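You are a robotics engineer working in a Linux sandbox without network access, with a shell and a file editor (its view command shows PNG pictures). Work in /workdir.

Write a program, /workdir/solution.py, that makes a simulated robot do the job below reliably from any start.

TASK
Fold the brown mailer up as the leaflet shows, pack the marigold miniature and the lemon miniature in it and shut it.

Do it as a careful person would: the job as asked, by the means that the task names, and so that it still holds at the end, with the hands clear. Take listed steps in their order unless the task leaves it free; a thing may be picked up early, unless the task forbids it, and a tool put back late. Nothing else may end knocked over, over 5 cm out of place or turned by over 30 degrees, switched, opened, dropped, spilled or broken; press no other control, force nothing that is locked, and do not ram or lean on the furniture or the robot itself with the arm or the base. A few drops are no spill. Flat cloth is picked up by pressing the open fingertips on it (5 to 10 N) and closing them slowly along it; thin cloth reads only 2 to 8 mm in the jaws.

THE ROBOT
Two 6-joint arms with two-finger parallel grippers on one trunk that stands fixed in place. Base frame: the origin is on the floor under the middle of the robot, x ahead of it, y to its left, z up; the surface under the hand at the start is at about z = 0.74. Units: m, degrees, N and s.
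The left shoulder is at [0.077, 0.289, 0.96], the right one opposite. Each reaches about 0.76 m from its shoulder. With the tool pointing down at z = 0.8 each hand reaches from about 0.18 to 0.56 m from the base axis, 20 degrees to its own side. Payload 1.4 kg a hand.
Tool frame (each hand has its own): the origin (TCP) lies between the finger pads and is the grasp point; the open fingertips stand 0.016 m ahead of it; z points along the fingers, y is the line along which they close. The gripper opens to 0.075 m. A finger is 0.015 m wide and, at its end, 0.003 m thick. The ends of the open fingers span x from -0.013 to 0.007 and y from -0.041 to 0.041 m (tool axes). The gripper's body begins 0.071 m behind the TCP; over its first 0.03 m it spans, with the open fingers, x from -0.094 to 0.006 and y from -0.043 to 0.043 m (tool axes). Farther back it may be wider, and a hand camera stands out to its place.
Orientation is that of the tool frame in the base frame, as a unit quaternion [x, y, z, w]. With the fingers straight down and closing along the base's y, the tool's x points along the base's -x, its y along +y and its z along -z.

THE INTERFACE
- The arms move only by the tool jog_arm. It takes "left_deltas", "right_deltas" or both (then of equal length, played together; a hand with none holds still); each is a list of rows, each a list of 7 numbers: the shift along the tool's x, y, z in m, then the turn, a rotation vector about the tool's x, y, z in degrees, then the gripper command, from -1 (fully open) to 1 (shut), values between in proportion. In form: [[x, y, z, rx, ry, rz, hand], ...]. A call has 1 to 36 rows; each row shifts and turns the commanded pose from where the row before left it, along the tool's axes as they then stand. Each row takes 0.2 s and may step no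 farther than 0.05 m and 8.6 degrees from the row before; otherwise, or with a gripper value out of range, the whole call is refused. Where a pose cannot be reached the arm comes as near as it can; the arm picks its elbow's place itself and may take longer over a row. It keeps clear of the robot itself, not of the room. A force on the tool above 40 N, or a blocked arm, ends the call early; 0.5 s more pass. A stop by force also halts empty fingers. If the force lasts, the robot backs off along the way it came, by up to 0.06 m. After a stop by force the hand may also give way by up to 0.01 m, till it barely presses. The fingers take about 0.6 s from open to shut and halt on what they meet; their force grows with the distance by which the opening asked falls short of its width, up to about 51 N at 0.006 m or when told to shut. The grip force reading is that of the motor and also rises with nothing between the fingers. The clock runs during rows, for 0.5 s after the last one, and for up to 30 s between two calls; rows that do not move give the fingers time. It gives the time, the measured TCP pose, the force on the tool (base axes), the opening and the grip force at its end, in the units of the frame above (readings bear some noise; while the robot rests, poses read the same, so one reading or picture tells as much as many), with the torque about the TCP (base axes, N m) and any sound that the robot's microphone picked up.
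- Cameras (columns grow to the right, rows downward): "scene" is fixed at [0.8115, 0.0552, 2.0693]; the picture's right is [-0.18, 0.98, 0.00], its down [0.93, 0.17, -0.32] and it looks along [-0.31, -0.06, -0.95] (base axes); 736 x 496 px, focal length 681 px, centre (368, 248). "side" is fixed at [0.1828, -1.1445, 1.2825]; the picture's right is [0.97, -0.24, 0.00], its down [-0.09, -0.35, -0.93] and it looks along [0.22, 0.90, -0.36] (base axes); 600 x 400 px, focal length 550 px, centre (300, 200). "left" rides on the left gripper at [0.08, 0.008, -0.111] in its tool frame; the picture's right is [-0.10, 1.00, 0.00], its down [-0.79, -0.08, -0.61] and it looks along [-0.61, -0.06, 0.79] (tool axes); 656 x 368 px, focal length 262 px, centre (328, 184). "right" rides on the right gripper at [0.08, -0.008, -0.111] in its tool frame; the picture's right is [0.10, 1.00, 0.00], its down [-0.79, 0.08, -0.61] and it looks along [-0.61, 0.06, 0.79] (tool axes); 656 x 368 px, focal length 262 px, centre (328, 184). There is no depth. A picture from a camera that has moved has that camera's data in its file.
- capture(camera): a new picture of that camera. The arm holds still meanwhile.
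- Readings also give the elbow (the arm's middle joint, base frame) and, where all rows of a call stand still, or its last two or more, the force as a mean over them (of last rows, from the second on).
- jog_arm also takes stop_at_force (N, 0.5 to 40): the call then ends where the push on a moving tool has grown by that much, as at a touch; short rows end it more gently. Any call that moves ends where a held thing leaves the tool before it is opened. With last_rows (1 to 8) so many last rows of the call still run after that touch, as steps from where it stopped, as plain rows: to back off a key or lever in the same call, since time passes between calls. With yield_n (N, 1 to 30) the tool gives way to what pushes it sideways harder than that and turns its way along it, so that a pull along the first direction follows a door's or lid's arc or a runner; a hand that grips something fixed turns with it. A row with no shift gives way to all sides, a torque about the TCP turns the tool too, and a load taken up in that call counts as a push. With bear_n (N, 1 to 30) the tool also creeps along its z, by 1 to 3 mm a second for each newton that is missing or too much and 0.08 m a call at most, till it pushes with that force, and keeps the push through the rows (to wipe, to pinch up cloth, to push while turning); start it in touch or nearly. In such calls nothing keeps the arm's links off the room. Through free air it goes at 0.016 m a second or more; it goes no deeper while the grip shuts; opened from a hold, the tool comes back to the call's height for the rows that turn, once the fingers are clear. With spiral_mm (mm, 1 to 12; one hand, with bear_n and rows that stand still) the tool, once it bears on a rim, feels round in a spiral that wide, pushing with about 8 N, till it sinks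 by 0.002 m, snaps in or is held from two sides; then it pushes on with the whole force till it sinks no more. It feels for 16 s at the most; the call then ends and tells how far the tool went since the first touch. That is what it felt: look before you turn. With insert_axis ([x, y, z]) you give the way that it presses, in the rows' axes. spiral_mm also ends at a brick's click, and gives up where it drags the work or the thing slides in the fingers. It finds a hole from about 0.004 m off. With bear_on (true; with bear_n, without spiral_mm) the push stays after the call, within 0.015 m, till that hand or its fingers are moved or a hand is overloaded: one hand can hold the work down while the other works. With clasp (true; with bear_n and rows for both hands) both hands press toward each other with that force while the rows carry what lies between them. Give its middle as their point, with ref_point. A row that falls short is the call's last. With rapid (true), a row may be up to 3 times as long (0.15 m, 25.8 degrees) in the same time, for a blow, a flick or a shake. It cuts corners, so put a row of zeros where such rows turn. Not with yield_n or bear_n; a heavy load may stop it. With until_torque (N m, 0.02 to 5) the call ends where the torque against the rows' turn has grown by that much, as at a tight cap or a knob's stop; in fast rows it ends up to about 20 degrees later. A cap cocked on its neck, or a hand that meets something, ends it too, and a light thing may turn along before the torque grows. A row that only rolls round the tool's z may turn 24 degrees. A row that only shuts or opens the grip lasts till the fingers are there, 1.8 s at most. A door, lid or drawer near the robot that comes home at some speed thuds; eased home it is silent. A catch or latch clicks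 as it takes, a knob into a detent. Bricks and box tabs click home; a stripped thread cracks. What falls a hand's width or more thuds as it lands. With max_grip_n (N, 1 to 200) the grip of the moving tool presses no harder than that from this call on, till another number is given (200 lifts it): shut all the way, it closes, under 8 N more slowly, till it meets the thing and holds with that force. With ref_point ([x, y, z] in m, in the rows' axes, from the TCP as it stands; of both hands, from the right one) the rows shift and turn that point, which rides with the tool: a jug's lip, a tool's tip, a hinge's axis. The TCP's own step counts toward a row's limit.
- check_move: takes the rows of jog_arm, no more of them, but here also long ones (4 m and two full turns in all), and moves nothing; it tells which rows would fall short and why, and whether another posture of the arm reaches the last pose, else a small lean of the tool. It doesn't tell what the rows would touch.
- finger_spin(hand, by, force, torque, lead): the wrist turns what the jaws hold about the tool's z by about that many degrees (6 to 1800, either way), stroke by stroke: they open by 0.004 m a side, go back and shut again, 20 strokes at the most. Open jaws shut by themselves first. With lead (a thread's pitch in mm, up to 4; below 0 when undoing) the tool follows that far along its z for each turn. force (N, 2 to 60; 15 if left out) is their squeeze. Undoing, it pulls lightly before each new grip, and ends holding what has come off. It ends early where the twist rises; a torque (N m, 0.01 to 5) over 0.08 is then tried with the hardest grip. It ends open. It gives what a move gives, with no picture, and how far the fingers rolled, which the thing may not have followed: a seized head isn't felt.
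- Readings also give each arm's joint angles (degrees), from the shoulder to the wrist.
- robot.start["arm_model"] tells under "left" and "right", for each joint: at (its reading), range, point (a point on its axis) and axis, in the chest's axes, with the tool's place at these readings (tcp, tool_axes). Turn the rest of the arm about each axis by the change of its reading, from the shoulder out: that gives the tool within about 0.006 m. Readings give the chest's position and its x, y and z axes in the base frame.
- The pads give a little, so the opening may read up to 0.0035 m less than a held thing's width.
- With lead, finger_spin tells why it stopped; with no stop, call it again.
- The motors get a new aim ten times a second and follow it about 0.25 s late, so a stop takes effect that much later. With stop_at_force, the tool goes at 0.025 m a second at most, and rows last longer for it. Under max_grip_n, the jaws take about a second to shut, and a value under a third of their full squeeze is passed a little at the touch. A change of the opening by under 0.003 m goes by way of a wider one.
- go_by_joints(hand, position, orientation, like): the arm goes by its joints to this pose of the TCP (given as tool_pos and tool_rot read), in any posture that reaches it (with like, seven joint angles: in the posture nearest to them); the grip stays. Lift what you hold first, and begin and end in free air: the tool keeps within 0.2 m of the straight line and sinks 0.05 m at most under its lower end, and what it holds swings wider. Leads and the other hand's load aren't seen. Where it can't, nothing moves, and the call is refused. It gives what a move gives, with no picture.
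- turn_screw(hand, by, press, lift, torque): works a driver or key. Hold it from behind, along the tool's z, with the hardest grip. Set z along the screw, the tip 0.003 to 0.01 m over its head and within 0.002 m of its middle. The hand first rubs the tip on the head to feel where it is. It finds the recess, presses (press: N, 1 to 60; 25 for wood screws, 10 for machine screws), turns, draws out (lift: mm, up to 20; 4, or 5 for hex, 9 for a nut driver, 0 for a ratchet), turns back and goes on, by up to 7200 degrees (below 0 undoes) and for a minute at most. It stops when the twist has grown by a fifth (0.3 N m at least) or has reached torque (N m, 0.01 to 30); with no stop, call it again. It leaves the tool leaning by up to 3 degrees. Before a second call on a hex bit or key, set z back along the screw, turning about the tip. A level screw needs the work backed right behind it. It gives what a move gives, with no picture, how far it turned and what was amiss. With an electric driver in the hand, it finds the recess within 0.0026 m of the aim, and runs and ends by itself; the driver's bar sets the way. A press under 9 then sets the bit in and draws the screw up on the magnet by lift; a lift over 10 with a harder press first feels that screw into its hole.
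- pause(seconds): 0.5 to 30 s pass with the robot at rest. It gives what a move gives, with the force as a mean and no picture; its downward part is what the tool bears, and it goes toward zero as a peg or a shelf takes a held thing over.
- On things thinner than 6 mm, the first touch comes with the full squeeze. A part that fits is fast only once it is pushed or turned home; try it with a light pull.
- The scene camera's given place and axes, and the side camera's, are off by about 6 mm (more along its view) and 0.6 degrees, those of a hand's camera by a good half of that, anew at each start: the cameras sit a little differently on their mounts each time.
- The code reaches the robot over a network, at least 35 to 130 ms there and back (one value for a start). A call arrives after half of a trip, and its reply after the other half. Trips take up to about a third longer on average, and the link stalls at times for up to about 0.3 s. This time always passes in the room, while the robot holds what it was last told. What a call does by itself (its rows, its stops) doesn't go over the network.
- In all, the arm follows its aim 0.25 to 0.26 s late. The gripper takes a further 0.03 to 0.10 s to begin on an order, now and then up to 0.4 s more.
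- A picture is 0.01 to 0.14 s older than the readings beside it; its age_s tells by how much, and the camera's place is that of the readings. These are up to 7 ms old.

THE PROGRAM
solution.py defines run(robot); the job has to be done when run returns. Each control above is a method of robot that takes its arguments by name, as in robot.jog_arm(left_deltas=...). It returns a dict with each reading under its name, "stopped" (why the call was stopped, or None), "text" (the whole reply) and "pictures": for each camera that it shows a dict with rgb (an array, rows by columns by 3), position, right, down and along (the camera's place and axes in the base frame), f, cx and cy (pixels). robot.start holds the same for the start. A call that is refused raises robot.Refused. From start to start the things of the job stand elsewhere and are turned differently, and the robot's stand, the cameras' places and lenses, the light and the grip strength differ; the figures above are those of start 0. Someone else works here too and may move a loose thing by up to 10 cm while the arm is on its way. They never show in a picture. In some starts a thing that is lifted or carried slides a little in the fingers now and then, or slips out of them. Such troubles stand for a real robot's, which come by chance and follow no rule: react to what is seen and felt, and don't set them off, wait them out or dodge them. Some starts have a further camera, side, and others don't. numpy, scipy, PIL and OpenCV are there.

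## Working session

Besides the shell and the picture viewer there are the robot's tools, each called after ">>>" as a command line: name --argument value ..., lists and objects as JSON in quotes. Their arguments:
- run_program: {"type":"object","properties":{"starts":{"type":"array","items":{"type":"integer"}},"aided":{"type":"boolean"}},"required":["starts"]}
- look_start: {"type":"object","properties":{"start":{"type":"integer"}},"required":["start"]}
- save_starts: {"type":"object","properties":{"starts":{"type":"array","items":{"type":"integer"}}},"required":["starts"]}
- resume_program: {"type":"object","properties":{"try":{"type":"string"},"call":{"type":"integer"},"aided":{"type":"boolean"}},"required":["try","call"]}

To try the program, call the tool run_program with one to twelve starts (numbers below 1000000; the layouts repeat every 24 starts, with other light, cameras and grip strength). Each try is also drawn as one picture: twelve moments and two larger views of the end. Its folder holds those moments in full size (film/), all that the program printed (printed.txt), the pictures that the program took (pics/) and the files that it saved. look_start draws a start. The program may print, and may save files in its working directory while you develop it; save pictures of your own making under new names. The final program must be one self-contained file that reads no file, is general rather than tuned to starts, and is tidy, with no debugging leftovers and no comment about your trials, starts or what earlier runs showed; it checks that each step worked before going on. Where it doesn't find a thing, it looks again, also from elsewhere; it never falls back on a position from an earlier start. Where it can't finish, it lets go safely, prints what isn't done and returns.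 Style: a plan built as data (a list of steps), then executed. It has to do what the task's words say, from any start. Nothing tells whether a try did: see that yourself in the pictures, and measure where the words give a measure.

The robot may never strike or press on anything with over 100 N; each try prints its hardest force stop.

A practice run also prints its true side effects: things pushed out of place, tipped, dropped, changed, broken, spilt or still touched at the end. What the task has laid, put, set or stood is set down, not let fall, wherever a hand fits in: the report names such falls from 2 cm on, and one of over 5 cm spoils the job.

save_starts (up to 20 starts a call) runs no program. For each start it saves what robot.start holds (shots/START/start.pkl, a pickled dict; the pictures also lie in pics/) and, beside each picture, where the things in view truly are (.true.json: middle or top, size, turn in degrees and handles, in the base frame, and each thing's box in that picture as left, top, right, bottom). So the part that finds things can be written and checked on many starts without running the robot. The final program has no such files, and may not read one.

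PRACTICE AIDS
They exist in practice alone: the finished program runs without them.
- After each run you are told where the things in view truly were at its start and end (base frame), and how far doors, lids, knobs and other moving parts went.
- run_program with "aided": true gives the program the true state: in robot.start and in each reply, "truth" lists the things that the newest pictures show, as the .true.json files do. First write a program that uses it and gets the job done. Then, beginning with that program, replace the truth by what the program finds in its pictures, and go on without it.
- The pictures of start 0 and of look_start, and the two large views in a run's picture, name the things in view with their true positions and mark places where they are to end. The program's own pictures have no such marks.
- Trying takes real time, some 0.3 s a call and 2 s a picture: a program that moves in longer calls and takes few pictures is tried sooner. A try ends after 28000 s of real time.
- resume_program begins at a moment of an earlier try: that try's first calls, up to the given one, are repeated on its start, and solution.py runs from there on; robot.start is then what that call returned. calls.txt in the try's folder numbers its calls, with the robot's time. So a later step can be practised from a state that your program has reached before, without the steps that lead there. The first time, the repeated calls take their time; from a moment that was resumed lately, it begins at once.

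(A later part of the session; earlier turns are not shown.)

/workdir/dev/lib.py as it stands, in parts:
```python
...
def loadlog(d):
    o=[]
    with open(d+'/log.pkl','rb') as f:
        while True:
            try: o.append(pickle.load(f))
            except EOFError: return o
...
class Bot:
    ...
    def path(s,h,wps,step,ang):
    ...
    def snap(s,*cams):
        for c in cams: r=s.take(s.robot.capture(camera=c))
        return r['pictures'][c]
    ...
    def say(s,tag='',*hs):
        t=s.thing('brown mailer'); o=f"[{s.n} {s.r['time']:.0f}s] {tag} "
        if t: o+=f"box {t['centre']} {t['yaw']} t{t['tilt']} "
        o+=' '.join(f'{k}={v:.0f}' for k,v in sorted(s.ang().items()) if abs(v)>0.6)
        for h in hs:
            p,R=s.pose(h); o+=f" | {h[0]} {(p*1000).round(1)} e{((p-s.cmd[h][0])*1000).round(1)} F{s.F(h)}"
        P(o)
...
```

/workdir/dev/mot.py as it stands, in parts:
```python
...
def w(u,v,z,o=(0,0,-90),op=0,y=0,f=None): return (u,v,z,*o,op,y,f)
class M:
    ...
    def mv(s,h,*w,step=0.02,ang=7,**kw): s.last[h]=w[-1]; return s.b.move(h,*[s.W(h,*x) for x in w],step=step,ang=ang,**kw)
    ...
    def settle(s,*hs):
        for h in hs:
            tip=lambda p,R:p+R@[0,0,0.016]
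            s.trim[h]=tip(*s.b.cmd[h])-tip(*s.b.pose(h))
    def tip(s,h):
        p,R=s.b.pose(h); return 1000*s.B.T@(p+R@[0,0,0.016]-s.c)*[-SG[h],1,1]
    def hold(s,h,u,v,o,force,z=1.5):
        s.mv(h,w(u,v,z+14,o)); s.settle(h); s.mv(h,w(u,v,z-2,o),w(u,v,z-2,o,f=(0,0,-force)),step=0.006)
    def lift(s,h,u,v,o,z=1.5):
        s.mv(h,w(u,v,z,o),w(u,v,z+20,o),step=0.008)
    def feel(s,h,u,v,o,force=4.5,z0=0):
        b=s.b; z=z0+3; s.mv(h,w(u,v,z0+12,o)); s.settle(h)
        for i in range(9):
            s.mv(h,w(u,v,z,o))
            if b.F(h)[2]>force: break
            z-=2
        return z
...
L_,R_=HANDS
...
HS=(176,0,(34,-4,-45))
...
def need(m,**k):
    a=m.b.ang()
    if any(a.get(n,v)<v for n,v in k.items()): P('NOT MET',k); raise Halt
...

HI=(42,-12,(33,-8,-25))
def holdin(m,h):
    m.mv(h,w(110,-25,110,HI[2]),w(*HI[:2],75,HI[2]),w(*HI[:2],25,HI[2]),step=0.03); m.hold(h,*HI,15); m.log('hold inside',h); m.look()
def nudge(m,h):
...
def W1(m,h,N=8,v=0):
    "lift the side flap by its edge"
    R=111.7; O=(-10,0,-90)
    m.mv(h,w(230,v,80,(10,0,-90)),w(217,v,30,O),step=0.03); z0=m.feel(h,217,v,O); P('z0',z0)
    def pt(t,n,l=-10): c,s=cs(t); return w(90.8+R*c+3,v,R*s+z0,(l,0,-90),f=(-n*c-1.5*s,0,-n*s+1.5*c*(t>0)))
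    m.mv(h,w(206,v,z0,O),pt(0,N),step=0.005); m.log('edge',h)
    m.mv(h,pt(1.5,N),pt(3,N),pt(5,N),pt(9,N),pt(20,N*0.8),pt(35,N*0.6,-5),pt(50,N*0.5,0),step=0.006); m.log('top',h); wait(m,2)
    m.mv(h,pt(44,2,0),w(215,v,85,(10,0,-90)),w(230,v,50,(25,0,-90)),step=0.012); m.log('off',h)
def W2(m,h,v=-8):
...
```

```bash
cd /workdir; cat dev/sim.py; cat off/t.py off/clr.py off/k3.py; cat solution.py; cat o.sh
```

```text
"offline stand-in for the robot: own arm + box model, for designing motions"
import numpy as np, mujoco, cv2, copy
from lib import *
def mir(P): return [(-u,v) for u,v in P]
def flip(P): return [(u,-v) for u,v in P]
def rect(u,v0,v1): return [(-u,v0),(u,v0),(u,v1),(-u,v1)]
EAR=[(88.3,55.5),(135,55.5),(138,59),(138,89.5),(112,104.5),(88.3,106.3)]
WING=[(82.4,109.5),(95,113),(106,121),(116,133),(123,144),(129,156),(129,192),(82.4,208.5)]
TUCK=[(-78.5,212.1),(78.5,212.1),(78.5,242),(73,255),(60,261),(-60,261),(-73,255),(-78.5,242)]
PAN={'base':(None,None,None,[(-90,-53),(90,-53),(90,53),(-90,53)],0),
 'F':('base',(0,-53.5),(-1,0),rect(88.3,-106.7,-53.5),176),'B':('base',(0,53.5),(1,0),rect(88.3,53.5,107.6),176),
 'L':('B',(0,107.6),(1,0),rect(82.4,107.6,212.1),165),'T':('L',(0,212.1),(1,0),TUCK,157)}
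for s,k in((1,'r'),(-1,'l')):
    m=(lambda P:P) if s>0 else mir
    PAN[k+'fe']=('F',(s*88.3,0),(0,-s),m(flip(EAR)),51); PAN[k+'be']=('B',(s*88.3,0),(0,-s),m(EAR),51); PAN[k+'w']=('L',(s*82.4,0),(0,-s),m(WING),100)
    PAN[k+'o']=('base',(s*90.8,0),(0,-s),m([(90.8,-54.3),(144.9,-54.3),(144.9,54.3),(90.8,54.3)]),107)
    PAN[k+'t']=(k+'o',(s*144.9,0),(0,-s),m([(144.9,-52),(149.5,-51.3),(149.5,51.3),(144.9,52)]),104)
    PAN[k+'i']=(k+'t',(s*149.5,0),(0,-s),m([(149.5,-51),(202.3,-48.5),(202.3,48.5),(149.5,51)]),102)
TH=1.5; STICKY=('T','ri','li','F')
FING=[(x,y,z) for z,x0,t in((16,-7,3),(-10,-24,7),(-71,-90,20)) for x in(x0,6) for y in(0,t)]
f=lambda P:' '.join('%.5f'%(x/1000) for p in P for x in p)
def xml(c,yaw,mu,minis):
    assets=''
    def body(n):
        nonlocal assets
        par,pv,ax,poly,ln=PAN[n]; assets+=f'<mesh name="{n}" vertex="{f([(u,v,z) for u,v in poly for z in(-TH/2,TH/2)])}"/>'
        j='<freejoint/>' if par is None else f'<joint name="{n}" pos="{f([(*pv,0)])}" axis="{ax[0]} {ax[1]} 0" range="-90 178" limited="true" armature="4e-6" damping="{ln*(4e-5 if n=="B" else 1.5e-5)}" frictionloss="{ln*17e-5}" solimpfriction="0.995 0.999 0.001" solreffriction="0.003 1"/>'
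        at=f'pos="{c[0]} {c[1]} {0.74+TH/2000}" euler="0 0 {yaw}"' if par is None else ''
        return f'<body name="{n}" {at}>{j}<geom name="{n}" type="mesh" mesh="{n}" density="330" friction="{1.6 if n in STICKY else mu}"/>'+''.join(body(k) for k in PAN if PAN[k][0]==n)+'</body>'
    box=body('base'); arms=''; act=''
    for s in(1,-1): assets+=f'<mesh name="fing{s}" vertex="{f([(x,s*y,z) for x,y,z in FING])}"/>'
    for h in HANDS:
        s=SG[h]; ct='contype="2" conaffinity="1"'; G='gravcomp="1"'; I=lambda m:f'<inertial pos="0 0 0.05" mass="{m}" diaginertia="0.002 0.002 0.002"/>'
        J=lambda i,ax,fr:f'<joint name="{h}{i}" axis="{ax}" frictionloss="{fr}" armature="0.03"/>'
        fing=''.join(f'<body {G}><joint name="{h}f{k}" type="slide" axis="0 {k} 0" armature="0.3" damping="30"/><geom name="{h[0]}.fing{k}" type="mesh" mesh="fing{k}" mass="0.03" friction="0.7" {ct}/></body>' for k in(1,-1))
        arms+=f'''<body pos="0.06 {s*0.3} 0.96" {G}>{J(0,f"0 0 {-s}",0.4)}{I(0.2)}<body pos="0.02 0 0" {G}>{J(1,"0 1 0",0.5)}{I(0.8)}<geom name="{h[0]}.upper" type="capsule" fromto="0 0 0 0 0 0.264" size="0.035" {ct}/>
<body pos="0 0 0.264" {G}>{J(2,"0 1 0",0.5)}{I(0.6)}<geom name="{h[0]}.fore" type="capsule" fromto="-0.06 0 0 -0.06 0 0.245" size="0.033" {ct}/>
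<body pos="-0.06 0 0.245" {G}>{J(3,"0 1 0",0.25)}{I(0.3)}<geom name="{h[0]}.j4" type="capsule" fromto="0 0 0 0 0 0.07" size="0.033" {ct}/><geom name="{h[0]}.j5" type="capsule" fromto="0 0 0.0733 -0.055 0 0.0733" size="0.03" {ct}/>
<body pos="0 0 0.0733" {G}>{J(4,f"{-s} 0 0",0.08)}{I(0.2)}<body {G}>{J(5,f"0 0 {-s}",0.05)}{I(0.3)}<body name="{h}" pos="0.044 0 0.167" {G}><body name="{h}true" {G}>{I(0.01)}
<geom name="{h[0]}.slab" type="box" pos="-0.044 0 -0.086" size="0.05 0.043 0.015" {ct}/><geom name="{h[0]}.motor" type="cylinder" pos="-0.044 0 -0.14" size="0.032 0.04" {ct}/>
<geom name="{h[0]}.cam" type="box" pos="0.086 {s*0.008} -0.119" size="0.012 0.012 0.012" {ct}/><geom name="{h[0]}.stalk" type="capsule" fromto="-0.02 0 -0.125 0.08 {s*0.008} -0.122" size="0.004" {ct}/>{fing}</body></body></body></body></body></body></body></body>'''
        act+=''.join(f'<position joint="{h}{i}" kp="{kp}" kv="{kv}"/>' for i,(kp,kv) in enumerate(((250,8),(400,14),(250,12),(13,1.2),(15,1),(15,1))))
        act+=''.join(f'<position name="{h}f{k}" joint="{h}f{k}" kp="17000" forcerange="-51 51"/>' for k in(1,-1))
    ms=''.join(f'<body name="m{i}" pos="{p[0]} {p[1]} 0.748" euler="0 0 {p[2]}"><freejoint/><geom name="m{i}" type="box" size="0.026 0.037 0.008" mass="0.03" friction="0.6"/></body>' for i,p in enumerate(minis))
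    eq=''.join(f'<joint name="lock{k}" joint1="{k}" polycoef="1.5708 0 0 0 0" active="false"/>' for k in('ro','rt','ri','lo','lt','li'))
    return f'''<mujoco><option timestep="0.001" integrator="implicitfast" cone="elliptic" impratio="20"/><default><geom solref="0.003 1" solimp="0.97 0.995 0.0005"/></default><asset>{assets}</asset>
<worldbody><geom name="table" type="plane" size="2 2 1" pos="0 0 0.74" friction="0.7" conaffinity="3"/>{box}{ms}{arms}</worldbody><actuator>{act}</actuator><equality>{eq}</equality></mujoco>'''
NAME={v:k for k,v in PARTS.items()}
class Fake:
    class Refused(Exception): pass
    def __init__(s,c=(0.41,0.0),yaw=-90,seed=None,ang=None,err=1.0,minis=()):
        rng=np.random.default_rng(seed); s.rng=rng; e=0 if seed is None else err
        s.m=m=mujoco.MjModel.from_xml_string(xml(c,yaw,0.5+e*rng.uniform(-.1,.15),minis)); s.d=d=mujoco.MjData(m)
        s.K=[k for k in PAN if k!='base']; s.qa=A([m.joint(k).qposadr[0] for k in s.K]); s.ji=A([m.joint(k).id for k in s.K]); s.ln=A([PAN[k][4] for k in s.K])/1000
        s.mx=np.zeros(len(s.K)); s.th0=np.zeros(len(s.K)); s.ratio=0.53*(1+e*rng.uniform(-.05,.05)); s.cmd={}; s.g={}; s.touch={}; s.gap=(9,''); s.snaps=[]; s.marg=(999,)
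        for k,a in (ang or {}).items():
            i=s.K.index(k); s.mx[i]=a/s.ratio/1.2+10 if a>0 else 0; s.th0[i]=a-min(9,a/6); d.qpos[s.qa[i]]=np.radians(a)
        s.aq={h:A([m.joint(h+str(i)).qposadr[0] for i in range(6)]) for h in HANDS}; s.av={h:A([m.joint(h+str(i)).dofadr[0] for i in range(6)]) for h in HANDS}
        for n,h in enumerate(HANDS):
            s.cmd[h]=(A([0.3,SG[h]*0.35,0.97]),D); s.g[h]=1; q=s.q(h,*s.cmd[h]); d.qpos[s.aq[h]]=q; d.ctrl[8*n:8*n+6]=q
            m.body(h+'true').pos[:]=e*rng.normal(size=3)*[0.002,0.002,0.001]; m.body(h+'true').quat[:]=np.roll(Rot.from_rotvec(e*rng.normal(size=3)*0.04).as_quat(),1)
        s.aim=d.ctrl.copy(); s.run(0.3); s.start=s.reply()
    def q(s,h,p,R):
        q,mg=ik(h,p,R); s.marg=min(s.marg,(round(float(mg)),h[0],*[int(x) for x in q])); q=np.clip(q,LIM[:,0],LIM[:,1]); q[4]-=90; return np.radians(q)
    def crease(s):
        a=np.degrees(s.d.qpos[s.qa]); s.mx=np.maximum(s.mx,abs(a)); mx=np.maximum(s.mx,10); w=mx-s.ratio*(mx-10); k=0.62*s.ln*(1+0.003*mx)/w; band=0.17*s.ln/k
        for sg in(1,-1):
            x=sg*a; p=sg*s.th0; full=lambda r:np.minimum(np.maximum(r*(x-10)-band,0),x-w) if r==s.ratio else np.where(x>10,r*(x-10)-band,-999)
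            p=np.maximum(p,np.minimum(x-w-band*(x>10)*0,np.maximum(s.ratio*(x-10)-band,0))); p+=np.maximum(0,full(s.ratio*1.2)-p)*0.005/2.2; s.th0=sg*p
        s.m.jnt_stiffness[s.ji]=np.degrees(k); s.m.qpos_spring[s.qa]=np.radians(s.th0)
        A_=dict(zip(s.K,a))
        for n,k in enumerate('rl'):
            if abs(A_[k+'o']-90)<7 and abs(A_[k+'o']+A_[k+'t']+A_[k+'i']-270)<4 and A_[k+'t']>55: s.d.eq_active[3*n:3*n+3]=1
    def run(s,T):
        m,d=s.m,s.d
        for i in range(int(round(T/0.005))):
            k=np.tile([0.035]*6+[0.03]*2,2); d.ctrl[:]+=(s.aim-d.ctrl)*k; s.crease(); mujoco.mj_step(m,d,5)
            if i%10==0:
                for j,c in enumerate(d.contact):
                    a,b=m.geom(c.geom1).name,m.geom(c.geom2).name
                    if '.' in a or '.' in b:
                        F=np.zeros(6); mujoco.mj_contactForce(m,d,j,F); key=':'.join(sorted((a,b),key=lambda x:'.' not in x)).replace('fing1','f').replace('fing-1','f'); s.touch[key]=max(s.touch.get(key,0),F[0])
    def hands_gap(s):
        G={h:[i for i in range(s.m.ngeom) if s.m.geom(i).name.startswith(h+'.')] for h in 'lr'}
        return min((round(1000*(mujoco.mj_geomDistance(s.m,s.d,a,b,0.12,None) or 0.12)),s.m.geom(a).name+'/'+s.m.geom(b).name) for a in G['l'] for b in G['r'])
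    def jog_arm(s,left_deltas=None,right_deltas=None,max_grip_n=None,**kw):
        rows={h:r for h,r in(('left',left_deltas),('right',right_deltas)) if r}
        for h in rows:
            if max_grip_n:
                for k in(1,-1): s.m.actuator(f'{h}f{k}').forcerange[0]=-min(51,max_grip_n)
        for i in range(len(next(iter(rows.values())))):
            for half in(0,1):
                for h,r in rows.items():
                    p,R=s.cmd[h]; x=A(r[i]); n=8*HANDS.index(h); t=0.5+half/2
                    c=(p+R@x[:3]*t,R@Rot.from_rotvec(np.radians(x[3:6])*t).as_matrix()); s.aim[n:n+6]=s.q(h,*c); s.aim[n+6:n+8]=0.0375*(1-x[6])/2-(0.003 if x[6]>=1 else 0)*(s.opening(h)>0.0005)
                    if half: s.cmd[h]=c
                s.run(0.1)
            g=s.hands_gap(); s.gap=min(s.gap,g) if s.gap[1] else g
        s.run(0.5); return s.reply()
    def opening(s,h): return float(sum(s.d.joint(f'{h}f{k}').qpos[0] for k in(1,-1)))
    def pause(s,seconds): s.run(seconds); return s.reply()
    def capture(s,camera): r=s.reply(); r['pictures']={camera:None}; return r
    def reply(s):
        m,d=s.m,s.d; r={'time':d.time,'stopped':None,'text':'','pictures':{}}
        for n,h in enumerate(HANDS):
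            b=d.body(h); r[h+'_tool_pos']=b.xpos.copy(); r[h+'_tool_rot']=np.roll(b.xquat,-1); r[h+'_opening']=max(0,s.opening(h)); r[h+'_grasp_force']=abs(d.actuator_force[8*n+6])
            Jp,Jr=np.zeros((3,m.nv)),np.zeros((3,m.nv)); mujoco.mj_jacBody(m,d,Jp,Jr,b.id); J=np.vstack([Jp,Jr])[:,s.av[h]]
            r[h+'_ft_force']=-np.linalg.lstsq(J.T,d.actuator_force[8*n:8*n+6],rcond=1e-3)[0][:3].round(1)
        b=d.body('base'); R=b.xmat.reshape(3,3)
        r['truth']=[{'name':'brown mailer','centre':[round(float(x),4) for x in b.xpos],'yaw':round(float(np.degrees(np.arctan2(R[1,0],R[0,0]))),1),'tilt':round(float(np.degrees(np.arccos(min(1,R[2,2]))))),'R':R.copy()}]
        r['truth']+=[{'name':'brown mailer '+NAME[k],'now':round(float(np.degrees(d.qpos[q])),1)} for k,q in zip(s.K,s.qa)]
        return r
    def report(s):
        o=' '.join(f'{k}={v:.0f}' for k,v in s.touch.items())+f' | gap{s.gap[0]}{" "+s.gap[1] if s.gap[0]<25 else ""} lim{s.marg[:2] if s.marg[0]>15 else s.marg}'; s.touch={}; s.gap=(9,''); s.marg=(999,); return o
    def shapes(s):
        from scipy.spatial import ConvexHull
        m,d=s.m,s.d; out=[]
        for i in range(m.ngeom):
            g=m.geom(i); t=g.type[0]; z=g.size
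            if t==0 or g.name[2:] in('upper',): continue
            if t==7: k=g.dataid[0]; V=m.mesh_vert[m.mesh_vertadr[k]:m.mesh_vertadr[k]+m.mesh_vertnum[k]]
            elif t==6: V=A([[a,b,c] for a in(-1,1) for b in(-1,1) for c in(-1,1)])*z
            else: V=A([[z[0]*np.cos(a),z[0]*np.sin(a),c*z[1]] for a in np.arange(10)*0.628 for c in(-1,1)])
            V=V@d.geom_xmat[i].reshape(3,3).T+d.geom_xpos[i]; H=ConvexHull(V)
            out.append((V,H.simplices,H.equations[:,:3],(150,90,80) if g.name[:2]=='l.' else (80,130,80) if g.name[:2]=='r.' else (200,200,255) if g.name[0]=='m' else (110,170,220)))
        return out
    def shot(s,tag=''): s.snaps.append((tag,s.shapes(),s.d.body('base').xpos.copy()))
    def sheet(s,path='/workdir/v/a.jpg',views=((-25,35),),cols=4,size=360,span=0.46,only=None):
        T=[]
        for tag,sh,c in (s.snaps if only is None else [s.snaps[i] for i in only]):
            for az,el in views:
                a,e=np.radians([az,el]); al=A([np.cos(a)*np.cos(e),-np.sin(a)*np.cos(e),-np.sin(e)]); rt=unit(np.cross(al,[0,0,1])); dn=np.cross(al,rt)
                im=np.full((size,size,3),235,'u1'); Z=np.full((size,size),9.0)
                for V,S,N,col in sh:
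                    Q=(V-c-[0.02,0,0.06])@np.c_[rt,dn,al]; px=Q[:,:2]*size/span+size/2
                    for tri,n in zip(S,N):
                        if n@al>-1e-3: continue
                        x0,y0=np.clip(px[tri].min(0).astype(int),0,size); x1,y1=np.clip(px[tri].max(0).astype(int)+2,0,size)
                        if x1<=x0 or y1<=y0: continue
                        mk=np.zeros((y1-y0,x1-x0),'u1'); cv2.fillConvexPoly(mk,((px[tri]-[x0,y0])*16).astype('i4'),1,shift=4)
                        try: w=np.linalg.solve(np.c_[px[tri],np.ones(3)],Q[tri,2])
                        except Exception: continue
                        zz=np.clip(w[0]*np.arange(x0,x1)[None]+w[1]*np.arange(y0,y1)[:,None]+w[2],Q[tri,2].min(),Q[tri,2].max()); k=(mk>0)&(zz<Z[y0:y1,x0:x1])
                        Z[y0:y1,x0:x1][k]=zz[k]; im[y0:y1,x0:x1][k]=np.clip(A(col)*(0.75+0.35*(n@unit([-0.5,-0.3,0.8]))),0,255)
                im[np.abs(cv2.Laplacian(np.minimum(Z,1),cv2.CV_64F))>0.004]=40; cv2.putText(im,tag,(4,14),0,0.45,(0,0,200),1); T.append(im)
        T+=[T[0]*0]*(-len(T)%cols); cv2.imwrite(path,np.vstack([np.hstack(T[i:i+cols]) for i in range(0,len(T),cols)]))
import sys,os; sys.path.insert(0,'/workdir/dev'); os.chdir('/workdir/off')
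from sim import *
import lib,mot; lib.P=mot.P=print
a=dict(yaw=-90,x=0.41,y=0,seed=None,ang=None,only=None,views=((-25,35),),cols=4,size=330,span=0.46,err=1,minis=())
for s in sys.argv[2:]: k,v=s.split('=',1); a[k]=eval(v)
if os.path.exists('log.pkl'): os.remove('log.pkl')
r=Fake(c=(a['x'],a['y']),yaw=a['yaw'],seed=a['seed'],ang=a['ang'],err=a['err'],minis=a['minis']); m=mot.M(Bot(r),r)
for st in sys.argv[1].split(','):
    n,*arg=st.split(':'); getattr(mot,n)(m,*[eval(x) if x[-1].isdigit() else x for x in arg])
if a['only']!=0: r.sheet(views=a['views'],only=a['only'],cols=a['cols'],size=a['size'],span=a['span'])
import sys; sys.path.insert(0,'/workdir/dev'); sys.path.insert(0,'/workdir/off')
from sim import *
from mot import *
import itertools
from blk import Q
class C:
    def __init__(s,x=0.41,y=0,yaw=-90,**ang):
        s.K=K=Fake(c=(x,y),yaw=yaw); s.m=Q(x); s.m.c[1]=y; s.m.B=Rz(yaw); s.set(**ang); K.d.qpos[:3]=[x,y,0.74075]
    def set(s,**ang):
        for k,a in ang.items(): s.K.d.joint(k).qpos[0]=np.radians(a)
    def put(s,h,wp):
        p,R,g=s.m.W(h,*wp); K=s.K; q,mg=ik(h,p,R); s.q=q.copy(); q[4]-=90; K.d.qpos[K.aq[h]]=np.radians(q)
        for k in(1,-1): K.d.joint(f'{h}f{k}').qpos[0]=0.0375*(1-g)/2
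        mujoco.mj_kinematics(K.m,K.d); return mg
    def dist(s,h,panels,parts=('slab','motor','cam','stalk','j4','j5','fore','fing1','fing-1')):
        K=s.K; return min((round(1000*(mujoco.mj_geomDistance(K.m,K.d,K.m.geom(h[0]+'.'+a).id,K.m.geom(b).id,0.06,None) or 0.06)),a,b) for a in parts for b in panels)
from clr import *
c=C(B=88,L=8,F=87); r=42
for a in(-25,20,60,90,120,146):
    co,s=cs(a); d=3+3*abs(s); out=[]
    for lu,lv,hd in itertools.product((0,8,16,24,32,40),(12,4,-4,-12,-18,-24,-30,-36),(170,176,182,188,194,200)):
        if a>0 and -(lu*-s+lv*-co)<(8 if a>50 else 0): continue
        mg=c.put(R_,w(88.3+r*co+d*s,53.5-r*s+d*co,8,(lu,lv,hd)))
        if mg<8: continue
        dd=c.dist(R_,('L','rw','T','F')); lo=c.dist(R_,('ro','ri','rfe'),('slab',))
        out.append((min(dd[0],lo[0]),(lu,lv,hd),round(mg),dd))
    print(a); [print('  ',o) for o in sorted(out)[::-1][:4]]
import sys; sys.path.insert(0,'/workdir/dev')
from mot import *
@guard
def run(robot):
    b=Bot(robot,('038_start4',63)); b.snap('scene'); m=M(b); b.say('start')
    refold(m)
#!/bin/bash
n=$(ls /workdir/runs | tail -1 | cut -c1-3)
for d in /workdir/runs/${n}_*; do echo == $(basename $d); grep -v -e dragged -e caught -e relaxed -e '^\[[0-9 s]*\] up: *|' -e '^z0' $d/out.txt | cut -c1-${1:-130} | tail -${2:-60}; done
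```

View /workdir/start0/pics/000_scene.png

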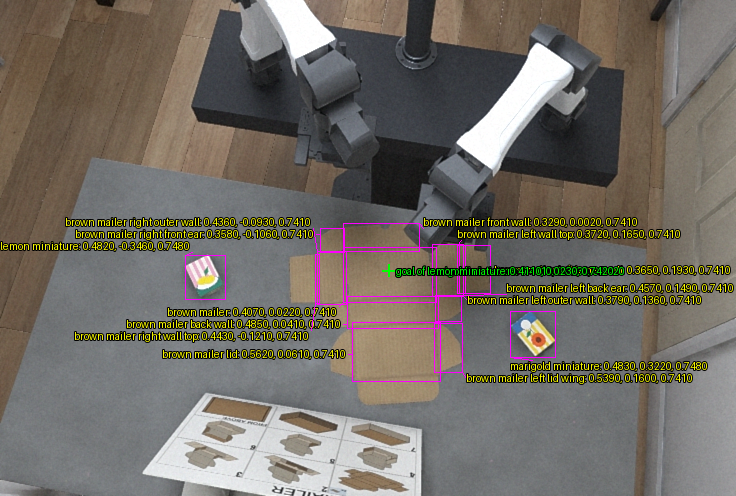

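```bash
cd /workdir; python - <<'E'
import re
s=open('dev/mot.py').read()
s=s.replace("JS=1","JS=-1").replace("HI=(42,-12,(33,-8,-25))","HI=(42,-10,(12,-27,-90))")
s=s.replace("m.mv(h,w(110,-25,110,HI[2]),w(*HI[:2],75,HI[2]),w(*HI[:2],25,HI[2]),step=0.03); m.hold(h,*HI,15)","m.mv(h,w(170,-25,90,HI[2]),w(*HI[:2],85,HI[2]),w(*HI[:2],25,HI[2]),step=0.025); m.hold(h,*HI,12)")
open('dev/mot.py','w').write(s)
s=open('dev/sim.py').read()
s=s.replace('impratio="20"/>','impratio="20" noslip_iterations="2"/>')
open('dev/sim.py','w').write(s)
E
time python off/t.py holdin:left,W1:right,W2:right yaw=-90 x=0.42 y=0 "ang={'F':88,'B':84,'L':4,'rfe':87,'rbe':87,'lfe':87,'lbe':87}" "views=((0,15),)" cols=5 size=260 span=0.42
```

```text
[3 8s] hold inside: B=83 F=88 L=4 lbe=87 lfe=87 rbe=87 rfe=87 | box 1 1 -0 t0 l[ 44 -13   4] F[ 7 -8 34]  l.f:base=37 | gap120 lim(15, 'l', -9, 3, 103, 73, 90, -9)
z0 -1
[9 15s] edge: B=83 F=87 L=3 lbe=87 lfe=87 rbe=87 rfe=87 | box 2 4 -0 t0 r[207  -1   1] F[ 9 -4  6]  l.f:base=37 r.f:table=12 r.f:ri=10 | gap120 lim(16, 'r')
[10 20s] top: B=81 F=87 L=3 lbe=87 lfe=87 rbe=87 rfe=87 ri=5 rt=5 | box 3 5 -0 t0 r[156   5  81] F[ 1 -1 -1]  r.f:table=6 l.f:base=31 r.f:ri=10 | gap120 lim(32, 'r')
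[12 24s] off: B=82 F=87 L=3 lbe=87 lfe=87 rbe=87 rfe=87 ri=5 rt=5 | box 4 7 -0 t0 r[229   0  49] F[-1  2  2]  l.f:base=29 | gap120 lim(33, 'r')
[14 30s] upright: B=82 F=86 L=3 lbe=87 lfe=87 rbe=87 rfe=87 ri=5 rt=5 | box 4 8 -1 t0 r[91 -8 88] F[1 5 0]  l.f:base=26 | gap110 lim(44, 'r')
[15 32s] level: B=82 F=86 L=3 lbe=87 lfe=87 rbe=87 rfe=87 ri=5 rt=5 | box 5 9 -1 t0 r[76 -4 55] F[ 3 -3  0]  l.f:base=24 | gap63 lim(53, 'r')
[16 34s] 125: B=81 F=86 L=3 lbe=87 lfe=87 rbe=87 rfe=87 ri=5 rt=5 | box 5 9 -1 t0 r[80 -6 33] F[ 4 -3  0]  l.f:base=24 | gap47 lim(61, 'r')
[17 35s] 150: B=81 F=86 L=3 lbe=87 lfe=87 rbe=87 rfe=90 ri=5 rt=5 | box 5 9 -1 t0 r[84 -8 19] F[-2  1  2]  l.f:base=23 r.f:rfe=0 | gap43 lim(65, 'r')
[18 36s] 165: B=81 F=86 L=3 lbe=87 lfe=87 rbe=87 rfe=91 ri=5 rt=5 | box 5 9 -1 t0 r[88 -8 15] F[-2  1  2]  l.f:base=23 r.f:rfe=1 | gap46 lim(64, 'r')
[19 37s] 6: B=81 F=86 L=3 lbe=87 lfe=87 rbe=87 rfe=91 ri=5 rt=5 | box 5 9 -1 t0 r[91 -8 14] F[-3  3  0]  l.f:base=23 r.f:rfe=1 | gap50 lim(63, 'r')
[20 39s] shut: B=81 F=86 L=3 lbe=87 lfe=87 rbe=87 rfe=90 ri=5 rt=5 | box 5 9 -1 t0 r[90 -8 13] F[ 3 -1  1]  l.f:base=25 r.f:rfe=20 | gap53 lim(63, 'r')
[22 42s] open: B=81 F=86 L=3 lbe=87 lfe=87 rbe=87 rfe=90 ri=5 rt=5 | box 5 9 -1 t0 r[91 -8 14] F[ 2 -2  2]  l.f:base=25 r.f:rfe=23 | gap53 lim(63, 'r')
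[23 44s] off: B=81 F=86 L=3 lbe=87 lfe=87 rbe=87 rfe=90 ri=5 rt=5 | box 5 10 -1 t0 r[169 -31 108] F[-1 -1 -3]  l.f:base=21 | gap52 lim(56, 'r')
real	0m6.616s
user	0m6.643s
sys	0m0.072s
```

```bash
cd /workdir; cat > solution.py <<'E'
import sys; sys.path.insert(0,'/workdir/dev')
from mot import *
@guard
def run(robot):
    b=Bot(robot,('038_start4',76)); b.snap('scene'); m=M(b); b.say('start')
    m.lift(L_,*HS); holdin(m,L_); b.snap('scene'); m.cam='side'
    W1(m,R_); need(m,ro=8)
    W2(m,R_); b.snap('scene')
E
cat runs/038_start4/out.txt | tail -22 | cut -c1-150
```

```text
[49 113s] start box [0.432, 0.018, 0.741] -92.0 t0 rt=1
[52 119s] hold flap: B=71 | box 0 0 0 t0 l[177  -4   3] F[ 4  0 29]
[53 122s] behind: B=71 L=4 | box 0 0 0 t0 r[ 60 127  65] F[  2 -11   2]
[54 125s] 105: B=110 L=5 | box 0 0 0 t0 r[31 31 86] F[-3 12 -2]
[55 126s] 140: B=141 F=49 L=12 lbe=-2 rbe=-2 | box 0 0 0 t0 r[ 29 -12  54] F[-4  8  0]
[56 128s] top: B=147 F=37 L=30 lbe=-10 rbe=-10 | box 0 0 0 t0 r[ 29 -20  34] F[-3  7  4]
[58 139s] off: B=90 lbe=-7 rbe=-7 | box 0 0 0 t0
[60 148s] 135: B=90 F=139 L=13 lbe=-7 | box -0 5 2 t0 r[ 11 -15  30] F[ 5 -8  3]
[61 149s] top: B=90 F=147 L=13 lbe=-7 lfe=-8 rbe=-7 rfe=-8 | box -0 5 2 t0 r[ 11 -11  23] F[  4 -10  11]
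[63 158s] off: B=90 F=88 L=13 lbe=-7 lfe=-9 rfe=-9 | box -0 5 2 t0 r[ 14 -83  73] F[ 0  0 -3]
[66 169s] 90: F=88 lbe=-7 lfe=-9 rbe=85 rfe=-9 | box 0 0 0 t0 r[88  3 10] F[ 0  3 -3]
[67 172s] top: B=65 F=88 lbe=-7 lfe=-9 rbe=150 rfe=-9 | box 0 1 0 t0 r[48 35 17] F[ 4 -5  3]
[70 181s] off: lbe=-7 lfe=-9 rbe=87 rfe=-9 | box 0 1 0 t0 r[164  19  66] F[-1  0 -3]
[72 187s] 90: F=87 lbe=-7 lfe=-9 rbe=87 rfe=94 | box 0 1 0 t0 r[90 -5 18] F[ 2 -3  3]
[73 190s] top: B=69 F=84 lbe=-7 lfe=-9 rbe=87 rfe=148 | box 0 1 0 t0 r[ 55 -28  14] F[2 1 0]
[76 198s] off: lbe=-7 lfe=-9 rbe=87 rfe=86 | box 0 1 0 t0 r[166  -6  68] F[ 0  0 -4]
[81 209s] swapped: lbe=-7 lfe=-9 rbe=87 rfe=86 | box 0 1 0 t0 r[179  -1   0] F[ 4 -1 26]
[84 220s] 90: B=46 lbe=-4 lfe=-9 rbe=87 rfe=86 | box 0 0 0 t0 l[91 23 19] F[13  1 15]
   STOP: stopped in row 9 (left hand): the force on the tool passed its limit at 41 N (the readings are from after the stop); the commanded pose is no
HALT
```

>>> resume_program --try "038_start4" --call 76 --aided true

```text
start 4: the program ran to its end; ended at 207 s after 5 calls; force stops 1, the hardest at 45 N; side effects: mailer is still touched; picture: runs/040_start4/film.png
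truly, at the start (base frame, m): brown mailer middle [0.454, 0.009, 0.741], turned -48.0 degrees; marigold miniature middle [0.494, 0.405, 0.748], turned 73.0 degrees; brown mailer inside top [0.457, 0.012, 0.742], turned -48.0 degrees; lemon miniature middle [0.462, -0.319, 0.748], turned -31.0 degrees; brown mailer front wall middle [0.394, -0.045, 0.741], turned to 0.0 degrees (shut 90.0, open 0.0); brown mailer left front ear middle [0.32, 0.038, 0.741], turned to -0.0 degrees (shut 90.0, open 0.0); brown mailer right front ear middle [0.47, -0.127, 0.741], turned to -0.0 degrees (shut 90.0, open 0.0); brown mailer left inner wall middle [0.335, 0.139, 0.741], turned to 0.0 degrees (shut 90.0, open 0.0); brown mailer left wall top middle [0.354, 0.118, 0.741], turned to 0.0 degrees (shut 90.0, open 0.0); brown mailer left outer wall middle [0.374, 0.096, 0.741], turned to -0.0 degrees (shut 90.0, open 0.0); brown mailer left back ear middle [0.437, 0.145, 0.741], turned to 0.0 degrees (shut 90.0, open 0.0); brown mailer right outer wall middle [0.533, -0.078, 0.741], turned to -0.0 degrees (shut 90.0, open 0.0); brown mailer right wall top middle [0.553, -0.1, 0.741], turned to 0.0 degrees (shut 90.0, open 0.0); brown mailer right inner wall middle [0.572, -0.121, 0.741], turned to 0.0 degrees (shut 90.0, open 0.0); brown mailer back wall middle [0.513, 0.063, 0.741], turned to -0.0 degrees (shut 90.0, open 0.0); brown mailer left lid wing middle [0.504, 0.193, 0.741], turned to 0.0 degrees (shut 90.0, open 0.0)
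truly, at the end (base frame, m): brown mailer middle [0.44, 0.016, 0.741], turned -90.0 degrees; marigold miniature middle [0.494, 0.405, 0.748], turned 73.0 degrees; brown mailer inside top [0.444, 0.016, 0.742], turned -90.0 degrees; lemon miniature middle [0.462, -0.319, 0.748], turned -31.0 degrees; brown mailer left outer wall middle [0.44, 0.134, 0.741], turned to 0.1 degrees (shut 90.0, open 0.0); brown mailer left front ear middle [0.38, 0.127, 0.766], turned to -9.1 degrees (shut 90.0, open 0.0); brown mailer front wall middle [0.384, 0.016, 0.767], turned to 83.8 degrees (shut 90.0, open 0.0); brown mailer right inner wall middle [0.441, -0.16, 0.742], turned to 0.1 degrees (shut 90.0, open 0.0); brown mailer right wall top middle [0.441, -0.131, 0.741], turned to 0.5 degrees (shut 90.0, open 0.0); brown mailer left wall top middle [0.44, 0.163, 0.741], turned to -0.6 degrees (shut 90.0, open 0.0); brown mailer left back ear middle [0.504, 0.128, 0.764], turned to -6.8 degrees (shut 90.0, open 0.0); brown mailer right front ear middle [0.408, -0.074, 0.769], turned to 85.7 degrees (shut 90.0, open 0.0); brown mailer back wall middle [0.503, 0.017, 0.766], turned to 70.2 degrees (shut 90.0, open 0.0); brown mailer right outer wall middle [0.441, -0.102, 0.741], turned to 0.1 degrees (shut 90.0, open 0.0); brown mailer right back ear middle [0.481, -0.073, 0.773], turned to 86.5 degrees (shut 90.0, open 0.0); brown mailer left inner wall middle [0.439, 0.192, 0.741], turned to 0.6 degrees (shut 90.0, open 0.0)
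truly, parts that move: brown mailer front wall turns from 90 (shut) to 0 (open) degrees: 0 at the start, 0 to 88.3 on the way, 83.8 at the end; brown mailer left front ear turns from 90 (shut) to 0 (open) degrees: -0 at the start, -9.2 to -0 on the way, -9.1 at the end; brown mailer right front ear turns from 90 (shut) to 0 (open) degrees: -0 at the start, -9.2 to 148.4 on the way, 85.7 at the end; brown mailer left inner wall turns from 90 (shut) to 0 (open) degrees: 0 at the start, 0 to 0.7 on the way, 0.6 at the end; brown mailer left wall top turns from 90 (shut) to 0 (open) degrees: 0 at the start, -0.6 to 0 on the way, -0.6 at the end; brown mailer left outer wall turns from 90 (shut) to 0 (open) degrees: -0 at the start, -0 to 0.1 on the way, 0.1 at the end; brown mailer left back ear turns from 90 (shut) to 0 (open) degrees: 0 at the start, -6.8 to 0 on the way, -6.8 at the end; brown mailer right outer wall turns from 90 (shut) to 0 (open) degrees: -0 at the start, -0 to 0.1 on the way, 0.1 at the end
```

```bash
cd /workdir; ./o.sh 200; tail -5 runs/040_start4/calls.txt | cut -c1-250; ls runs/040_start4 runs/040_start4/film; python - <<'E'
import sys; sys.path.insert(0,'dev')
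from lib import *
for e in loadlog('runs/040_start4'): print(e['n'],e['time'],e.get('left_tool_pos'),e.get('left_ft_force'),e['cmd']['left'][0].round(3))
E
```

```text
== 040_start4
[77 198s] start box [0.438, 0.018, 0.741] -90.0 t0 B=70 F=84 L=11 lbe=-7 lfe=-9 li=1 rbe=87 rfe=86
   STOP: stopped in row 5 (left hand): the force on the tool passed its limit at 45 N (the readings are from after the stop); the commanded pose is now the measured one
HALT
77 198.4 s capture
78 200.3 s jog_arm
79 204.1 s jog_arm
80 204.9 s jog_arm
81 207.0 s jog_arm
runs/040_start4:
calls.txt
film
film.png
log.pkl
out.txt
pics
printed.txt
solution.py

runs/040_start4/film:
00_155s.png
01_164s.png
02_164s.png
03_177s.png
04_177s.png
05_187s.png
06_187s.png
07_197s.png
08_197s.png
09_198s.png
10_198s.png
11_207s.pngTraceback (most recent call last):
  File "<stdin>", line 3, in <module>
KeyError: 'time'
```

```bash
cd /workdir; python - <<'E'
import sys; sys.path.insert(0,'dev')
from lib import *
for e in loadlog('runs/040_start4'): print(e['n'],e.get('time'),e.get('left_tool_pos'),e.get('left_ft_force'),e['cmd']['left'][0].round(3),e.get('left_joint angles'))
E
```

```text
77 None None None [0.435 0.218 0.737] None
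78 200.3 [0.4379, 0.2026, 0.7727] [0.4, 0.6, -4.7] [0.437 0.203 0.775] [4.1, 40.7, 0.0, 101.7, 30.4, 56.1, -38.8]
79 204.1 [0.4171, 0.064, 0.7793] [-0.5, 0.2, 3.0] [0.421 0.063 0.779] [31.8, 32.6, 0.0, 114.4, 4.6, 93.4, 30.3]
80 204.9 [0.4183, 0.0634, 0.7708] [-3.8, 2.2, 7.0] [0.421 0.063 0.769] [31.8, 34.0, 0.0, 114.7, 2.4, 93.4, 30.3]
81 207.0 [0.4204, 0.0616, 0.77] [0.1, -0.6, 11.0] [0.401 0.079 0.738] [31.6, 34.7, 0.0, 113.7, 3.0, 92.6, 30.3]
```

View /workdir/runs/040_start4/film/11_207s.png

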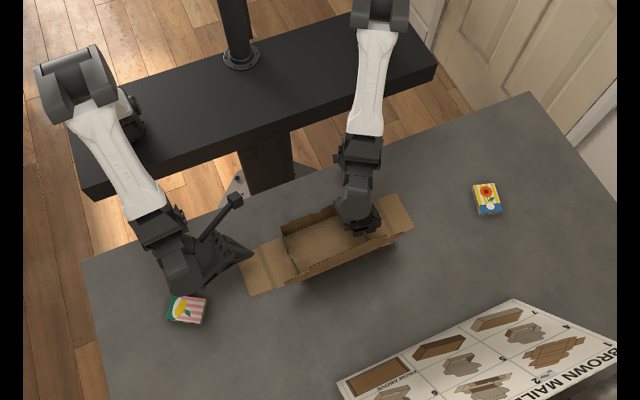

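```bash
cd /workdir; python - <<'E'
s=open('dev/mot.py').read()
s=s.replace("""        s.mv(h,w(u,v,z+14,o)); s.settle(h); s.mv(h,w(u,v,z-2,o),w(u,v,z-2,o,f=(0,0,-force)),step=0.006)
""","""        s.feel(h,u,v,o,z0=z); t=s.tip(h); s.mv(h,w(*t,o,f=(0,0,-force)),step=0.006)
""")
s=s.replace("m.hold(h,*HI,12)","m.hold(h,*HI,18)")
open('dev/mot.py','w').write(s)
E
python off/t.py holdin:left yaw=-90 x=0.42 y=0 "ang={'F':88,'B':84,'L':4,'rfe':87,'rbe':87,'lfe':87,'lbe':87}" only=0
```

```text
[4 8s] hold inside: B=80 F=88 L=4 lbe=87 lfe=87 rbe=87 rfe=87 | box -0 0 -0 t0 l[ 44 -12   4] F[-1  4 18]  l.f:base=19 | gap120 lim(15, 'l', -9, 3, 103, 73, 90, -9)
```

>>> resume_program --try "038_start4" --call 76 --aided true

```text
start 4: the program ran to its end; ended at 227 s after 19 calls; force stops 0; side effects: mailer is still touched; picture: runs/041_start4/film.png
truly, at the start (base frame, m): brown mailer middle [0.454, 0.009, 0.741], turned -48.0 degrees; marigold miniature middle [0.494, 0.405, 0.748], turned 73.0 degrees; brown mailer inside top [0.457, 0.012, 0.742], turned -48.0 degrees; lemon miniature middle [0.462, -0.319, 0.748], turned -31.0 degrees; brown mailer front wall middle [0.394, -0.045, 0.741], turned to 0.0 degrees (shut 90.0, open 0.0); brown mailer left front ear middle [0.32, 0.038, 0.741], turned to -0.0 degrees (shut 90.0, open 0.0); brown mailer right front ear middle [0.47, -0.127, 0.741], turned to -0.0 degrees (shut 90.0, open 0.0); brown mailer left inner wall middle [0.335, 0.139, 0.741], turned to 0.0 degrees (shut 90.0, open 0.0); brown mailer left wall top middle [0.354, 0.118, 0.741], turned to 0.0 degrees (shut 90.0, open 0.0); brown mailer left outer wall middle [0.374, 0.096, 0.741], turned to -0.0 degrees (shut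 90.0, open 0.0); brown mailer left back ear middle [0.437, 0.145, 0.741], turned to 0.0 degrees (shut 90.0, open 0.0); brown mailer right outer wall middle [0.533, -0.078, 0.741], turned to -0.0 degrees (shut 90.0, open 0.0); brown mailer right wall top middle [0.553, -0.1, 0.741], turned to 0.0 degrees (shut 90.0, open 0.0); brown mailer right inner wall middle [0.572, -0.121, 0.741], turned to 0.0 degrees (shut 90.0, open 0.0); brown mailer back wall middle [0.513, 0.063, 0.741], turned to -0.0 degrees (shut 90.0, open 0.0); brown mailer left lid wing middle [0.504, 0.193, 0.741], turned to 0.0 degrees (shut 90.0, open 0.0)
truly, at the end (base frame, m): brown mailer middle [0.438, 0.017, 0.741], turned -90.0 degrees; marigold miniature middle [0.494, 0.405, 0.748], turned 73.0 degrees; brown mailer inside top [0.442, 0.017, 0.742], turned -90.0 degrees; lemon miniature middle [0.462, -0.319, 0.748], turned -31.0 degrees; brown mailer left outer wall middle [0.438, 0.135, 0.741], turned to 0.1 degrees (shut 90.0, open 0.0); brown mailer left front ear middle [0.378, 0.129, 0.766], turned to -9.1 degrees (shut 90.0, open 0.0); brown mailer front wall middle [0.382, 0.017, 0.767], turned to 83.8 degrees (shut 90.0, open 0.0); brown mailer right inner wall middle [0.439, -0.156, 0.758], turned to 2.0 degrees (shut 90.0, open 0.0); brown mailer left wall top middle [0.438, 0.165, 0.741], turned to -0.6 degrees (shut 90.0, open 0.0); brown mailer left back ear middle [0.503, 0.129, 0.764], turned to -6.7 degrees (shut 90.0, open 0.0); brown mailer back wall middle [0.502, 0.017, 0.766], turned to 69.2 degrees (shut 90.0, open 0.0); brown mailer right wall top middle [0.438, -0.129, 0.747], turned to 14.8 degrees (shut 90.0, open 0.0); brown mailer left inner wall middle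 [0.438, 0.194, 0.741], turned to 0.6 degrees (shut 90.0, open 0.0); brown mailer right outer wall middle [0.438, -0.1, 0.744], turned to 5.8 degrees (shut 90.0, open 0.0); brown mailer left lid wing middle [0.519, 0.12, 0.845], turned to 0.4 degrees (shut 90.0, open 0.0); brown mailer lid middle [0.519, 0.018, 0.843], turned to 12.0 degrees (shut 90.0, open 0.0)
truly, parts that move: brown mailer front wall turns from 90 (shut) to 0 (open) degrees: 0 at the start, 0 to 83.8 on the way, 83.8 at the end; brown mailer left front ear turns from 90 (shut) to 0 (open) degrees: -0 at the start, -9.1 to -0 on the way, -9.1 at the end; brown mailer right front ear turns from 90 (shut) to 0 (open) degrees: -0 at the start, -0 to 85.8 on the way, 85.8 at the end; brown mailer left inner wall turns from 90 (shut) to 0 (open) degrees: 0 at the start, 0 to 0.7 on the way, 0.6 at the end; brown mailer left wall top turns from 90 (shut) to 0 (open) degrees: 0 at the start, -0.6 to 0 on the way, -0.6 at the end; brown mailer left outer wall turns from 90 (shut) to 0 (open) degrees: -0 at the start, -0 to 0.2 on the way, 0.1 at the end; brown mailer left back ear turns from 90 (shut) to 0 (open) degrees: 0 at the start, -6.8 to 0 on the way, -6.7 at the end; brown mailer right outer wall turns from 90 (shut) to 0 (open) degrees: -0 at the start, -0 to 23.2 on the way, 5.8 at the end
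```

```bash
cd /workdir; ./o.sh 200
```

```text
== 041_start4
[77 198s] start box [0.438, 0.018, 0.741] -90.0 t0 B=70 F=84 L=11 lbe=-7 lfe=-9 li=1 rbe=87 rfe=86
[82 208s] hold inside: B=69 F=84 L=11 lbe=-7 lfe=-9 rbe=87 rfe=86 | box 1 -0 0 t0 l[ 46 -20   8] F[-1  0 27]
[89 217s] edge: B=69 F=84 L=11 lbe=-7 lfe=-9 rbe=87 rfe=86 | box 0 0 0 t0 r[204   0   0] F[10 -7  5] #
[91 222s] top: B=69 F=84 L=12 lbe=-7 lfe=-9 rbe=87 rfe=86 ri=15 ro=23 rt=35 | box 0 0 0 t0 r[160   6  76] F[ 2  1 -4] #
[94 227s] off: B=69 F=84 L=12 lbe=-7 lfe=-9 rbe=87 rfe=86 ri=2 ro=6 rt=15 | box 0 0 0 t0 r[233   0  49] F[ 0 -2  2] #
NOT MET {'ro': 8}
HALT
```

```bash
cd /workdir; ls runs/041_start4/pics | tail -12; cat mont.py; python - <<'E'
import cv2,glob,numpy as np
f=sorted(glob.glob('runs/041_start4/pics/*side.png'))[-3:]
cv2.imwrite('v/a.jpg',np.hstack([cv2.resize(cv2.imread(x)[120:320,200:440],None,fx=2,fy=2) for x in f]))
E
```

```text
110_scene.json
110_scene.png
116_scene.json
116_scene.png
123_side.json
123_side.png
126_side.json
126_side.png
129_side.json
129_side.png
import sys,cv2,numpy as np
out,cols,scale=sys.argv[1],int(sys.argv[2]),float(sys.argv[3])
ims=[]
for f in sys.argv[4:]:
    i=cv2.imread(f); i=cv2.resize(i,None,fx=scale,fy=scale,interpolation=cv2.INTER_CUBIC if scale>1 else cv2.INTER_AREA)
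    cv2.putText(i,f.split('/')[-1][:-4],(5,15),0,0.5,(0,255,255),1); ims.append(i)
H=max(i.shape[0] for i in ims);W=max(i.shape[1] for i in ims)
rows=(len(ims)+cols-1)//cols
o=np.zeros((rows*H,cols*W,3),np.uint8)
for k,i in enumerate(ims): o[k//cols*H:k//cols*H+i.shape[0],k%cols*W:k%cols*W+i.shape[1]]=i
cv2.imwrite(out,o)
```

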